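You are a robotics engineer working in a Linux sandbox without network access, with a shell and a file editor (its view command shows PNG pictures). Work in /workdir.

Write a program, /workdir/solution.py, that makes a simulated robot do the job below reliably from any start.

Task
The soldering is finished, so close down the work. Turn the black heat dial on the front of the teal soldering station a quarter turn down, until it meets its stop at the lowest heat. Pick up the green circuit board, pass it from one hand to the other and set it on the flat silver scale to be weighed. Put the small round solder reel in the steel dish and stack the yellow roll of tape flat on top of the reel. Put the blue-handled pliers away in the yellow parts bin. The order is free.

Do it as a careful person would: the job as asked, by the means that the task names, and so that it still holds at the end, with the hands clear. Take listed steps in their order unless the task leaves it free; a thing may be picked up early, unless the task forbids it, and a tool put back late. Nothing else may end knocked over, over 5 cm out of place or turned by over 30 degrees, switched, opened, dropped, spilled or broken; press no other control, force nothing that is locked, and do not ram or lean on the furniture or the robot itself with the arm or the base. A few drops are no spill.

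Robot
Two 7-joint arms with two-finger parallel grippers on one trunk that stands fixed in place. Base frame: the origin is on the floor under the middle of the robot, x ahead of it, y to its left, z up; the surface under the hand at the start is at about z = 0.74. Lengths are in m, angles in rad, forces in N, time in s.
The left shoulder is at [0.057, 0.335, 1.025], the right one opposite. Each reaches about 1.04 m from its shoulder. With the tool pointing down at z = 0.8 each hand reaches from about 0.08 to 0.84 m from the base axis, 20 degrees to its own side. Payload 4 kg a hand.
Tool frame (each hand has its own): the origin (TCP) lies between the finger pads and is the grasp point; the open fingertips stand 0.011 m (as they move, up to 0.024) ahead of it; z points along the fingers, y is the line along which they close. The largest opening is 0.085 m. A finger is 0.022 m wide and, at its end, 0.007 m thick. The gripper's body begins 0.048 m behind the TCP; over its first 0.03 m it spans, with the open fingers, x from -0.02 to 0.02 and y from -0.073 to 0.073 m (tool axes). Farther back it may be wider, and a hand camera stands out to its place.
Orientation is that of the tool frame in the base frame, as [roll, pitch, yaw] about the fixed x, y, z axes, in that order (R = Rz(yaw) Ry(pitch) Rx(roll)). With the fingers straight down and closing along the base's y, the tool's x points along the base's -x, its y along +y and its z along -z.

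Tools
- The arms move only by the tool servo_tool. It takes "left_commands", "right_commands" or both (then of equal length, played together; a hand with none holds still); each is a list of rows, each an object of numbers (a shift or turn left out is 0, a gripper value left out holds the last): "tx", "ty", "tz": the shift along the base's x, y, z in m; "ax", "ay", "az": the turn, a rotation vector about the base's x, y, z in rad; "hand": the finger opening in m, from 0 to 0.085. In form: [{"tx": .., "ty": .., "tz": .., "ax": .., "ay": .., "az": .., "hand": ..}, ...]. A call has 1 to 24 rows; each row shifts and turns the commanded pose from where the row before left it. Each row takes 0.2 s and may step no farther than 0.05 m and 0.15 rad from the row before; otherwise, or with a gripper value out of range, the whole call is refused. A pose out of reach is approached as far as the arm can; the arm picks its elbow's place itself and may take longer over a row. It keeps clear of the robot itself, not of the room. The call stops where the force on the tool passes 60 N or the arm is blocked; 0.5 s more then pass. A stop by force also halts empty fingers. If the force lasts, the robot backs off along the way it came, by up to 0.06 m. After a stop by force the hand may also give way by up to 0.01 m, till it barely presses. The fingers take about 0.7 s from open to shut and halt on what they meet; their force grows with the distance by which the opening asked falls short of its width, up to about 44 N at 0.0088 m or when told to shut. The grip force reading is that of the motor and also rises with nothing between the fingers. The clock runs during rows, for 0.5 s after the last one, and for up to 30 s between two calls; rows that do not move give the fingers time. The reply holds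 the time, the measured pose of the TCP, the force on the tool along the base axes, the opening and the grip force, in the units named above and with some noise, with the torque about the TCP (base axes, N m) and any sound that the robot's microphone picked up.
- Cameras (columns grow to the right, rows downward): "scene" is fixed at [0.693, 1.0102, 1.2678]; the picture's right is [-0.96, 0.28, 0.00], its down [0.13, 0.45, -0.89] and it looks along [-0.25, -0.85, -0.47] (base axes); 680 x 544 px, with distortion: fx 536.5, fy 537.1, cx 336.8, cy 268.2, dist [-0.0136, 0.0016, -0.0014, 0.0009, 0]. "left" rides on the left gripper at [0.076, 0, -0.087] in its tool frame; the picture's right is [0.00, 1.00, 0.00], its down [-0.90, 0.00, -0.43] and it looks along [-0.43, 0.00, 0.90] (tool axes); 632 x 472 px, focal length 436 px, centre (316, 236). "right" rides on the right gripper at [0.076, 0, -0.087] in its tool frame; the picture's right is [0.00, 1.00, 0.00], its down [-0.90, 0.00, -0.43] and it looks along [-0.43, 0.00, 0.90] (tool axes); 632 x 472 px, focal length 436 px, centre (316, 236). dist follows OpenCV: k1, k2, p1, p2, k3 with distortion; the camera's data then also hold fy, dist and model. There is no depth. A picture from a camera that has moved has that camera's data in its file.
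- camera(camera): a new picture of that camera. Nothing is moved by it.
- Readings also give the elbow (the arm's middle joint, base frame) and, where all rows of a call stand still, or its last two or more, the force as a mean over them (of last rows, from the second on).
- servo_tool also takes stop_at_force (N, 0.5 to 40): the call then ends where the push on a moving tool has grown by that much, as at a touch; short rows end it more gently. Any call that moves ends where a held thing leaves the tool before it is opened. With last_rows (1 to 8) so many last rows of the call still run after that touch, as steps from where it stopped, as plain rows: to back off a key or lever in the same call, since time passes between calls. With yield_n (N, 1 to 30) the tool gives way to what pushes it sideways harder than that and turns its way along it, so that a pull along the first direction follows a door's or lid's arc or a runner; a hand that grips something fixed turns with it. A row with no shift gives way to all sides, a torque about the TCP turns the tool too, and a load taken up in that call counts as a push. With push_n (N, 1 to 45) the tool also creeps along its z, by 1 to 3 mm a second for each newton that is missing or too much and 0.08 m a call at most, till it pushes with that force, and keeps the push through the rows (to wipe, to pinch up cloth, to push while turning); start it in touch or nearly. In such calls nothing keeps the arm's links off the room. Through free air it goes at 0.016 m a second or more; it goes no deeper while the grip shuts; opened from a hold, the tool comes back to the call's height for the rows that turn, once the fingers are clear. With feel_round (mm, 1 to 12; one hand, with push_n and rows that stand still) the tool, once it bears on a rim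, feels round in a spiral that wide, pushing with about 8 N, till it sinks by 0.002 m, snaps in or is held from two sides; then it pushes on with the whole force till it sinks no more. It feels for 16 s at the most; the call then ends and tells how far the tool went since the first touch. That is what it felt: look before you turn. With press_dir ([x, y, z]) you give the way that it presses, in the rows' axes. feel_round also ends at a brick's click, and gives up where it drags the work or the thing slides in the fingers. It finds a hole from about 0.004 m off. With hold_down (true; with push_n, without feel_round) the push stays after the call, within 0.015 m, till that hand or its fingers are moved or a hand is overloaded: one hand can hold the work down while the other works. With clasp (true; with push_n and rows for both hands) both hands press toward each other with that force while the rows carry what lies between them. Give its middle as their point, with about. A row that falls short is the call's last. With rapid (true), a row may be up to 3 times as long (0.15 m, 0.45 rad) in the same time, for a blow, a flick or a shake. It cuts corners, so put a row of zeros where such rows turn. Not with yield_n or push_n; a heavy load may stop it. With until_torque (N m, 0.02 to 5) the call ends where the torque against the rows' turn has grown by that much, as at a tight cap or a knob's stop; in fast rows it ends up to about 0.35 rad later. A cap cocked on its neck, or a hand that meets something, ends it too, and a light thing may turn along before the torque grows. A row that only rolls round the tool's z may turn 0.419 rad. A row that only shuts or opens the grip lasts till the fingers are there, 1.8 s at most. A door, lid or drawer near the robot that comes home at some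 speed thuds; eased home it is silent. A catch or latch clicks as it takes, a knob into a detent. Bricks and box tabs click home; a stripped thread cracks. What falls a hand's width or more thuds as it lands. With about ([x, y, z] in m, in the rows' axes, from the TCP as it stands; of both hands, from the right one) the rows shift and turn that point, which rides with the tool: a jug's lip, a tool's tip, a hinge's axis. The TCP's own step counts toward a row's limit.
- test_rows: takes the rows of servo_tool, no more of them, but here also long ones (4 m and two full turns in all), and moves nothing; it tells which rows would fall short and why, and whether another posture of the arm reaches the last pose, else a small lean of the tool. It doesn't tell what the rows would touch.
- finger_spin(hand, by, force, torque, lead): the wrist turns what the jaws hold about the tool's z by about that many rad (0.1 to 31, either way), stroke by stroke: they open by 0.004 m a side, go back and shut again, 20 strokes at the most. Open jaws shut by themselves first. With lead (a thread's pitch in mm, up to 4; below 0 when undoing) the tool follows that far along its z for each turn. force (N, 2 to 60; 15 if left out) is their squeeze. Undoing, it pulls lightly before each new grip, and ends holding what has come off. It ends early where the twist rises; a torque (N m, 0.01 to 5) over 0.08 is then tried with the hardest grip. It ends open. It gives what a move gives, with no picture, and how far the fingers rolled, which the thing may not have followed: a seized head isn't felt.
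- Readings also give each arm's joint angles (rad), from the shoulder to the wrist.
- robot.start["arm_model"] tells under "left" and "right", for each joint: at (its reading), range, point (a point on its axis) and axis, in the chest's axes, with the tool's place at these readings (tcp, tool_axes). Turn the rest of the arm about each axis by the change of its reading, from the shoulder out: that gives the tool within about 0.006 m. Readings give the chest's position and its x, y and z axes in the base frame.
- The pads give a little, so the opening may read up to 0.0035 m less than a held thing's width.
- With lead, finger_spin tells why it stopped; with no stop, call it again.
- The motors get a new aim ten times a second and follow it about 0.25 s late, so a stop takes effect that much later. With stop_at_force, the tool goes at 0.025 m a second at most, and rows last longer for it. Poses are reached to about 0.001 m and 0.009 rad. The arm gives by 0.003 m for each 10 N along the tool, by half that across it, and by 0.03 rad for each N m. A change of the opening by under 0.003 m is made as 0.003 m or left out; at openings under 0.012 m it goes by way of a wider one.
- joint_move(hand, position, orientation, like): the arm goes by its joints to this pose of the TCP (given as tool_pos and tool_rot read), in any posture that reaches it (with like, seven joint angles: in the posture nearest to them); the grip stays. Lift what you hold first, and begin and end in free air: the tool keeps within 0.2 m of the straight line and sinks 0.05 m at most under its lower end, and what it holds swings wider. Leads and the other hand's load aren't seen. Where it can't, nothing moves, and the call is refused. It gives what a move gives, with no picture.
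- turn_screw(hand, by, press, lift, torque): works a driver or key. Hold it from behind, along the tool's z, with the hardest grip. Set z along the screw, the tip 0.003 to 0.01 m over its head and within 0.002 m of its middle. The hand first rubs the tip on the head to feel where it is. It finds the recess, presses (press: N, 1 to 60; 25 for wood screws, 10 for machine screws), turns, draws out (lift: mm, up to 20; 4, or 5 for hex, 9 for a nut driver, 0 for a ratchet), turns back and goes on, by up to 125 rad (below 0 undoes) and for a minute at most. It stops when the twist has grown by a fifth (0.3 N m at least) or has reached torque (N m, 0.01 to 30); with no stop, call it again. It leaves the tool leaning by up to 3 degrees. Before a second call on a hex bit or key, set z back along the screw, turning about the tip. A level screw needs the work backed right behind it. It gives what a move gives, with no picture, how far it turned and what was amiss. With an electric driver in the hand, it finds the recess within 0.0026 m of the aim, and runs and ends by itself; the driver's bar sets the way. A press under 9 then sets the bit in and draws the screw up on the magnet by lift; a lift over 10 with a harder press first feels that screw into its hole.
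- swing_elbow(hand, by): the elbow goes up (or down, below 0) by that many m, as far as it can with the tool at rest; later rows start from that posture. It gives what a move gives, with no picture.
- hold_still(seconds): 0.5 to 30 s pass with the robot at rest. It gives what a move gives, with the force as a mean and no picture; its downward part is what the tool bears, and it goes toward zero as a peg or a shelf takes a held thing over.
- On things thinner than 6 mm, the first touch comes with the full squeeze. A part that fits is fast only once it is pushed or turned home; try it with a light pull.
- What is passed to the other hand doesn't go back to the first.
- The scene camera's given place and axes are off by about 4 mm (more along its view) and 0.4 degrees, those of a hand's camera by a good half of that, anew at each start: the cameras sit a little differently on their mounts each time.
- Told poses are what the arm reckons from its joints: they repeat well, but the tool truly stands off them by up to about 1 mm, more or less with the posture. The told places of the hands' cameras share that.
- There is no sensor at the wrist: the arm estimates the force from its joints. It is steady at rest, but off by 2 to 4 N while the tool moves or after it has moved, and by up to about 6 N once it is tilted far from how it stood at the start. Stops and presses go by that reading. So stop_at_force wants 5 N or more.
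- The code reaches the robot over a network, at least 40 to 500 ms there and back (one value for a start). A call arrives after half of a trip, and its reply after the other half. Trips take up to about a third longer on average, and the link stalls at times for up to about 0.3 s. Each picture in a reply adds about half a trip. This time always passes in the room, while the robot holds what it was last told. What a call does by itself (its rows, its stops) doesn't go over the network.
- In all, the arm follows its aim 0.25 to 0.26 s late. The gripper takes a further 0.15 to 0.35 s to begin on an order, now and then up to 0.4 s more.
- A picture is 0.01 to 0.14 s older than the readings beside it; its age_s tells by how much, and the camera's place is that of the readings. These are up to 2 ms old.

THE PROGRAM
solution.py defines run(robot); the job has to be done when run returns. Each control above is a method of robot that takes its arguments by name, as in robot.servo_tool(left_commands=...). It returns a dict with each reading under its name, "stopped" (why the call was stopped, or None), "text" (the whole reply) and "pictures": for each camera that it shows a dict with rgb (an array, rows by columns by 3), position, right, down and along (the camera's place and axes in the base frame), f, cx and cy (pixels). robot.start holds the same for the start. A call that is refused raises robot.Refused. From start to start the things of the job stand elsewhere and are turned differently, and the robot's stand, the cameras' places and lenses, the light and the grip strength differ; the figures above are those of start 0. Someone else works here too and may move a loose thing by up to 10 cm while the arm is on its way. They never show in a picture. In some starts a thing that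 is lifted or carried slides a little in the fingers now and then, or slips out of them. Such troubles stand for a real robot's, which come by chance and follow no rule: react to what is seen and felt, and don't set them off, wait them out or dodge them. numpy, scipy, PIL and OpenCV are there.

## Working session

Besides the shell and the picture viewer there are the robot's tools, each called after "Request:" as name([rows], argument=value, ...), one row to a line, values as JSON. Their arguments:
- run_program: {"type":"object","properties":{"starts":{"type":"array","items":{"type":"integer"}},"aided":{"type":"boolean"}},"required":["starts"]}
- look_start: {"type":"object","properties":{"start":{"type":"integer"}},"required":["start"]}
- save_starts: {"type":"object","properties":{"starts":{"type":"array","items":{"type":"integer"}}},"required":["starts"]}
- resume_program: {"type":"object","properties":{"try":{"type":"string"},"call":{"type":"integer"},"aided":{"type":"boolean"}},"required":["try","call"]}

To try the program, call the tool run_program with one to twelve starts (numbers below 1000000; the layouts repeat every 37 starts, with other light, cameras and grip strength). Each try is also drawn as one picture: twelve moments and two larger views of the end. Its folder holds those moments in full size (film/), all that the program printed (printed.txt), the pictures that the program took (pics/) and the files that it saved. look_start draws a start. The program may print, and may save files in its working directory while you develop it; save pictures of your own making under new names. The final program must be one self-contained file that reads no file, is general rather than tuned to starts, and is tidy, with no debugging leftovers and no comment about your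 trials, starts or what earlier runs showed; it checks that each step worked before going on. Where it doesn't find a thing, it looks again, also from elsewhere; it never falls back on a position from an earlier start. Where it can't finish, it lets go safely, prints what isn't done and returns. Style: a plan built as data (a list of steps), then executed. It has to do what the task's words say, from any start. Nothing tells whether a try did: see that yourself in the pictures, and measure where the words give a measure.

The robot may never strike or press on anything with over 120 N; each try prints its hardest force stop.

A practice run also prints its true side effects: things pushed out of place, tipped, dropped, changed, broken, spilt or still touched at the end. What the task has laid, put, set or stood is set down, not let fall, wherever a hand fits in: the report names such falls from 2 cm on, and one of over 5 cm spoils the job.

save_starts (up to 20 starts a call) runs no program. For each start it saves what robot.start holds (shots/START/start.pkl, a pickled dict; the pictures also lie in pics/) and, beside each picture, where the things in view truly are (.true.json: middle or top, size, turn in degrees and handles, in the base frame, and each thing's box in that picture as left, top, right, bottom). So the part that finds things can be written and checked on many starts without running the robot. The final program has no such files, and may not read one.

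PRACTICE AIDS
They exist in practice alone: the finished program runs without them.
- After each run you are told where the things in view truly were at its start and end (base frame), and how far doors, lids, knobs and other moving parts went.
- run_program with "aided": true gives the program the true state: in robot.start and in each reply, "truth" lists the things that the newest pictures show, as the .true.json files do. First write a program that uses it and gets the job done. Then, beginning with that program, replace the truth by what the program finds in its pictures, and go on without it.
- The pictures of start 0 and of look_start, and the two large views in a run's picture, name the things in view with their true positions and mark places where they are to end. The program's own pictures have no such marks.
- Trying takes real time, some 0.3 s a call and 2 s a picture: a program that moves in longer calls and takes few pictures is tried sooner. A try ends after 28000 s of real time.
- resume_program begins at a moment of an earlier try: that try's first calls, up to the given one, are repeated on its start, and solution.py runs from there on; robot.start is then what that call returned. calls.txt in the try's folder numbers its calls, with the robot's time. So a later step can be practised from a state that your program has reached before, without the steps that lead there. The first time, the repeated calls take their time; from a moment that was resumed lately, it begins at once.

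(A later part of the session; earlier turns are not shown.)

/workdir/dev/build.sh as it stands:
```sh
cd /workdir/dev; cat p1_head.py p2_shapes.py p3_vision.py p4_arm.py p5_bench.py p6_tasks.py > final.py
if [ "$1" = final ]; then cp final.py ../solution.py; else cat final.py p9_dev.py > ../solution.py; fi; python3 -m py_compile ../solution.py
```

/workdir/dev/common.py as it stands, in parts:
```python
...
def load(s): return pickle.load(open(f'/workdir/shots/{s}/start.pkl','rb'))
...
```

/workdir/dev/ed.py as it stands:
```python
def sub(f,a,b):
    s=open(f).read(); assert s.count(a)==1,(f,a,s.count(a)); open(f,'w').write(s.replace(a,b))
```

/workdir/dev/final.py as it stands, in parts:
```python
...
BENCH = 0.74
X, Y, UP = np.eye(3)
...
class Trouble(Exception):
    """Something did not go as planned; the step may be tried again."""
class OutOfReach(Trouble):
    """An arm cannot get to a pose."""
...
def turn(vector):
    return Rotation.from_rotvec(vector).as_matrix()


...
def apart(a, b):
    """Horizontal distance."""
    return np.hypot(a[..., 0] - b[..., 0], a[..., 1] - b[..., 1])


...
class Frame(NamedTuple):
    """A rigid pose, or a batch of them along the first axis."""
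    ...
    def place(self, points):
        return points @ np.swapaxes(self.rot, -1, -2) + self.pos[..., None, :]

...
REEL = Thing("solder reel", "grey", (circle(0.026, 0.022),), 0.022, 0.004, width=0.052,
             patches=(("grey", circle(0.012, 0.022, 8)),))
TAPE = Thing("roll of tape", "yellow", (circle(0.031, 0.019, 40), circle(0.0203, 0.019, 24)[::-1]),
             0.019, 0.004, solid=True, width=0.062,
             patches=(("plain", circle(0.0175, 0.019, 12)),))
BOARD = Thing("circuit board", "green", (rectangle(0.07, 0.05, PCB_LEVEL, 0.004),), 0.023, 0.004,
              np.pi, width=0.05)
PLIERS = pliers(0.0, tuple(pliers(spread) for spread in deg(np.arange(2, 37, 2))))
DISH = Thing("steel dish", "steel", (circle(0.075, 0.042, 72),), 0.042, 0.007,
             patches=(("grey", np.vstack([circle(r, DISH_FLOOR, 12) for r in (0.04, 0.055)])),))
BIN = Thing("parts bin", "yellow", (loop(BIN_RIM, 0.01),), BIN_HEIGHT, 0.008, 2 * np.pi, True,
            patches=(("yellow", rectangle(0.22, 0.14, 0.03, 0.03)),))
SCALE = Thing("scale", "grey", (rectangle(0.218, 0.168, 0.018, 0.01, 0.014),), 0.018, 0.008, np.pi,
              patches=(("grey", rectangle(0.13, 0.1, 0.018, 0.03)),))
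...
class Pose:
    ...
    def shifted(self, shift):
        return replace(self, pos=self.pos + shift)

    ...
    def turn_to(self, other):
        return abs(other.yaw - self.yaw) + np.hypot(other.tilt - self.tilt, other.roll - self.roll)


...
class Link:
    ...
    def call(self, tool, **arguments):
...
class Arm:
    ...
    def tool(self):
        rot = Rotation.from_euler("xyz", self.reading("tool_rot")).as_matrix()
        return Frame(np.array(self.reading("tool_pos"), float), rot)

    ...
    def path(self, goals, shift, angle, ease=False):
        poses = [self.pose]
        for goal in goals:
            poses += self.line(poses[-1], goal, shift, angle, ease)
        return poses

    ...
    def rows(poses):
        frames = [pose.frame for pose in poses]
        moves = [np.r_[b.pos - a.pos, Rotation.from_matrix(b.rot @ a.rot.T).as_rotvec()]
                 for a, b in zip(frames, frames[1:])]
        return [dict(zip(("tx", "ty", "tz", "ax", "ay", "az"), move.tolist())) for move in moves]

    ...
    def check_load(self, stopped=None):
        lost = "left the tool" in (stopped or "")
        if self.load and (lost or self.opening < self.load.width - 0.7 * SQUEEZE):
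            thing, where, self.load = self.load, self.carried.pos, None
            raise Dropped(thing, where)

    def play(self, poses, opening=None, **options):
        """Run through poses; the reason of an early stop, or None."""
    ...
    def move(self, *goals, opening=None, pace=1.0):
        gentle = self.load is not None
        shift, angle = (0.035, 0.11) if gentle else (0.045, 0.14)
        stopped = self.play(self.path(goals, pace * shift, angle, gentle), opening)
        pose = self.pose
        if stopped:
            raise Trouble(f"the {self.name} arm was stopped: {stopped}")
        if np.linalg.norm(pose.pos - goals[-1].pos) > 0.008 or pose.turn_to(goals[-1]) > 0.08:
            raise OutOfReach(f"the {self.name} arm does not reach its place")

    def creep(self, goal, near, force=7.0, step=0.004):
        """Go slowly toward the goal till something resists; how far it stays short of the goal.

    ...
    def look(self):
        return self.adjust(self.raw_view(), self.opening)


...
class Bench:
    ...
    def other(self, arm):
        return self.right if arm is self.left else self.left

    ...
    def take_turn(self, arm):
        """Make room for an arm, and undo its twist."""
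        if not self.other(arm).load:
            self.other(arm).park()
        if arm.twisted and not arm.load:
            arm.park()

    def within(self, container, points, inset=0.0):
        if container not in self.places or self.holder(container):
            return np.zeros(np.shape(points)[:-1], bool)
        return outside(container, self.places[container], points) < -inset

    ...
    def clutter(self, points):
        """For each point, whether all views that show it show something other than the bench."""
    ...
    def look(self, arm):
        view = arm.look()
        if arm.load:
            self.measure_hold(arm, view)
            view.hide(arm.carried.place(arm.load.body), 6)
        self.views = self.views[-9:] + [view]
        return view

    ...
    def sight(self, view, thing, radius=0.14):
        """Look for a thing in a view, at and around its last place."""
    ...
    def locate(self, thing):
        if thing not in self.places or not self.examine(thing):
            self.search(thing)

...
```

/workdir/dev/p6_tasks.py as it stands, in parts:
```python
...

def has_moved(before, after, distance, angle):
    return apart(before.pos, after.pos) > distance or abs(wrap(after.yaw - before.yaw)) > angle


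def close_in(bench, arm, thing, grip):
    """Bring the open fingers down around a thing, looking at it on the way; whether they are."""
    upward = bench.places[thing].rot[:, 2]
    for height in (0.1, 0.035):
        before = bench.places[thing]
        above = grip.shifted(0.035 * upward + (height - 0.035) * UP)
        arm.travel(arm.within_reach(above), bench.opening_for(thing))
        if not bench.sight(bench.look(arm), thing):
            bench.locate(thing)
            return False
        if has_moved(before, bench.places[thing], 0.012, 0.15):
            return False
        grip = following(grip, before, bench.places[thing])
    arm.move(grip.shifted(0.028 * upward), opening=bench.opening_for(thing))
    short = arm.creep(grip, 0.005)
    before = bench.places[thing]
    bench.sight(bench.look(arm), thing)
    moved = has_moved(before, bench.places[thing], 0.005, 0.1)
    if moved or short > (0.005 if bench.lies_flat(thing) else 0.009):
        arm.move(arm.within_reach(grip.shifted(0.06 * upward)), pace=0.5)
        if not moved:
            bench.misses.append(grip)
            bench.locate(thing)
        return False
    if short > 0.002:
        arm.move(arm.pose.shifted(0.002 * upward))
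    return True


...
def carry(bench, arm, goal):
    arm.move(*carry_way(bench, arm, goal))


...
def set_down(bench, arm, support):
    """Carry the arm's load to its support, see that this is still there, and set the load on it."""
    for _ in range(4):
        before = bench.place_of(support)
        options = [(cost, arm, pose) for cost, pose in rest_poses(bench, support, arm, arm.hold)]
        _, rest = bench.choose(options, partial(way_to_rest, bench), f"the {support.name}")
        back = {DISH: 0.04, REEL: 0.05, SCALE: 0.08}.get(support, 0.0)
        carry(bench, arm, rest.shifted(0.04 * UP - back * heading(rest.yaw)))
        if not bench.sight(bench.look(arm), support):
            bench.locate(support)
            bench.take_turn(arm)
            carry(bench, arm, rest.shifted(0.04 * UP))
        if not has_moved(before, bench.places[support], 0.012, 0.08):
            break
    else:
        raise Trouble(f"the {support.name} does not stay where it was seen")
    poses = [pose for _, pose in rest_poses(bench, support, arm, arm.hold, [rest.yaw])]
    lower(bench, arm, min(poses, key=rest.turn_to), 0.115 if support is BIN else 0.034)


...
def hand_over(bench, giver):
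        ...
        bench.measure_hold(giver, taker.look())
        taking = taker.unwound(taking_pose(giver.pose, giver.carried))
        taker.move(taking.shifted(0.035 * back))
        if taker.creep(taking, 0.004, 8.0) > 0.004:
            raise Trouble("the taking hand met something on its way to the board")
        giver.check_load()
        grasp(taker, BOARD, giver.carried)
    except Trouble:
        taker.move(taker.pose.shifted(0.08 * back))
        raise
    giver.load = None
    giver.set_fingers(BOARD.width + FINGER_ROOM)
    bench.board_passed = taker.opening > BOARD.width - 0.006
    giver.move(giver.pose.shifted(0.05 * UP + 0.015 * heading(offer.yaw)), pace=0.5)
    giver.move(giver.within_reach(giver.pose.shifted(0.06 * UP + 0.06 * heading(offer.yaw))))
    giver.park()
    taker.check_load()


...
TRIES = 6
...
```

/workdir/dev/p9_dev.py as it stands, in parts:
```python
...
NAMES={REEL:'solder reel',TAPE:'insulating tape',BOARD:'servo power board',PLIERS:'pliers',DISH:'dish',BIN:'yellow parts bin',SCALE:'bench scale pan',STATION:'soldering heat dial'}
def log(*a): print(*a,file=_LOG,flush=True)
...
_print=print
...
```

```bash
cd /workdir/dev; cat > /tmp/e2.py <<'EOF'
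import sys; sys.path.insert(0,'/workdir/dev')
from ed import sub
f='p4_arm.py'
sub(f,'''        stopped = self.play(self.path(goals, pace * shift, angle, gentle), opening)
        pose = self.pose
        if stopped:
            raise Trouble(f"the {self.name} arm was stopped: {stopped}")
        if np.linalg.norm(pose.pos - goals[-1].pos) > 0.008 or pose.turn_to(goals[-1]) > 0.08:
            raise OutOfReach(f"the {self.name} arm does not reach its place")
''','''        stopped = self.play(self.path(goals, pace * shift, angle, gentle), opening)
        goal = goals[-1]
        if not stopped and 0.005 < np.linalg.norm(self.tool.pos - goal.pos) < 0.025:
            stopped = self.play(self.path([goal], pace * shift, angle))
        if stopped:
            raise Trouble(f"the {self.name} arm was stopped: {stopped}")
        if np.linalg.norm(self.tool.pos - goal.pos) > 0.008 or self.pose.turn_to(goal) > 0.08:
            raise OutOfReach(f"the {self.name} arm does not reach its place")
''')
f='p6_tasks.py'
sub(f,'''        taker.move(taker.pose.shifted(0.08 * back))
        raise
''','''        taker.move(taker.pose.shifted(0.08 * back))
        giver.check_load()
        raise
''')
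sub(f,'''        if not bench.sight(bench.look(arm), support):
            bench.locate(support)
            bench.take_turn(arm)
            carry(bench, arm, rest.shifted(0.04 * UP))
        if not has_moved(before, bench.places[support], 0.012, 0.08):
            break
''','''        if bench.sight(bench.look(arm), support) and not has_moved(before, bench.places[support]):
            break
        bench.locate(support)
        if not has_moved(before, bench.places[support]):
            bench.take_turn(arm)
            carry(bench, arm, rest.shifted(0.04 * UP))
            break
''')
sub(f,'''def has_moved(before, after, distance, angle):''','''def has_moved(before, after, distance=0.012, angle=0.1):''')
sub(f,'''if has_moved(before, bench.places[thing], 0.012, 0.15):''','''if has_moved(before, bench.places[thing], angle=0.15):''')
sub(f,'''has_moved(before, bench.places[thing], 0.005, 0.1)''','''has_moved(before, bench.places[thing], 0.005)''')
EOF
python3 /tmp/e2.py; cat > x3.py <<'EOF'

# ---- DEV ONLY: lets go of the load at random moments, mostly over awkward places
import random
BUDGET={REEL:3,TAPE:3,BOARD:2,PLIERS:2}; _rng=random.Random(); SEED=1; TRIES=9
def _hazard(b,arm,pos,rot):
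    fr=Frame(pos,rot).carry(arm.hold); th=arm.load
    pts=fr.place(th.edge[::3]*[0.9,0.9,0]); pts[:,2]=BENCH+0.002
    ins=[b.within(s,pts).mean() for s in (DISH,BIN,SCALE,REEL) if s is not th]
    if any(0.15<i<0.9 for i in ins): return 0.3
    if any(i>=0.9 for i in ins): return 0.02
    if apart(fr.pos,b.places[th].pos)>th.radius*1.5 and b.clutter(pts).mean()>0.25: return 0.08
    return 0.003
_send=Arm.send
def send(self,rows,**o):
    b=_B[0]
    if self.load and not b.other(self).load and BUDGET[self.load]>0 and 'tx' in rows[0] and not o:
        pos,rot=self.tool
        for k,r in enumerate(rows):
            pos=pos+[r['tx'],r['ty'],r['tz']]; rot=turn([r['ax'],r['ay'],r['az']])@rot
            if _rng.random()<_hazard(b,self,pos,rot):
                BUDGET[self.load]-=1; rr=[dict(x) for x in rows[:k+2]]; rr[max(k-1,0)]['hand']=self.opening+0.012
                _send(self,rr); b.link.call('hold_still',seconds=0.8)
                log('=== CHAOS',self.load.name,np.round(pos*1000)); return 'the held thing left the tool (chaos)'
    return _send(self,rows,**o)
Arm.send=send
_run0=_run
def _run(robot):
    _rng.seed(SEED*100003+int(1e4*robot.start['left_tool_pos'][0])+int(1e4*robot.start['right_tool_pos'][1])); _run0(robot)
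_loc=Bench.locate
def loc(b,thing):
    try: _loc(b,thing)
    finally:
        t=_T.get(NAMES[thing])
        if thing.width: log('   LOC',thing.name,'true',t and (np.round(np.array(t['centre'])*1000).astype(int).tolist(),t.get('tilt')),'believed',thing in b.places and (np.round(b.places[thing].place(thing.height/2*UP[None])[0]*1000).astype(int).tolist(),round(np.degrees(b.places[thing].slant))))
Bench.locate=loc
def print(*a,**k):
    _print('>>>',*a,file=_LOG,flush=True)
    if 'slipped' not in a[0]: _print(a[0][-70:])
EOF
sh build.sh; cat final.py p9_dev.py x3.py > ../solution.py; python3 -m py_compile ../solution.py
```

```text
(no output)
```

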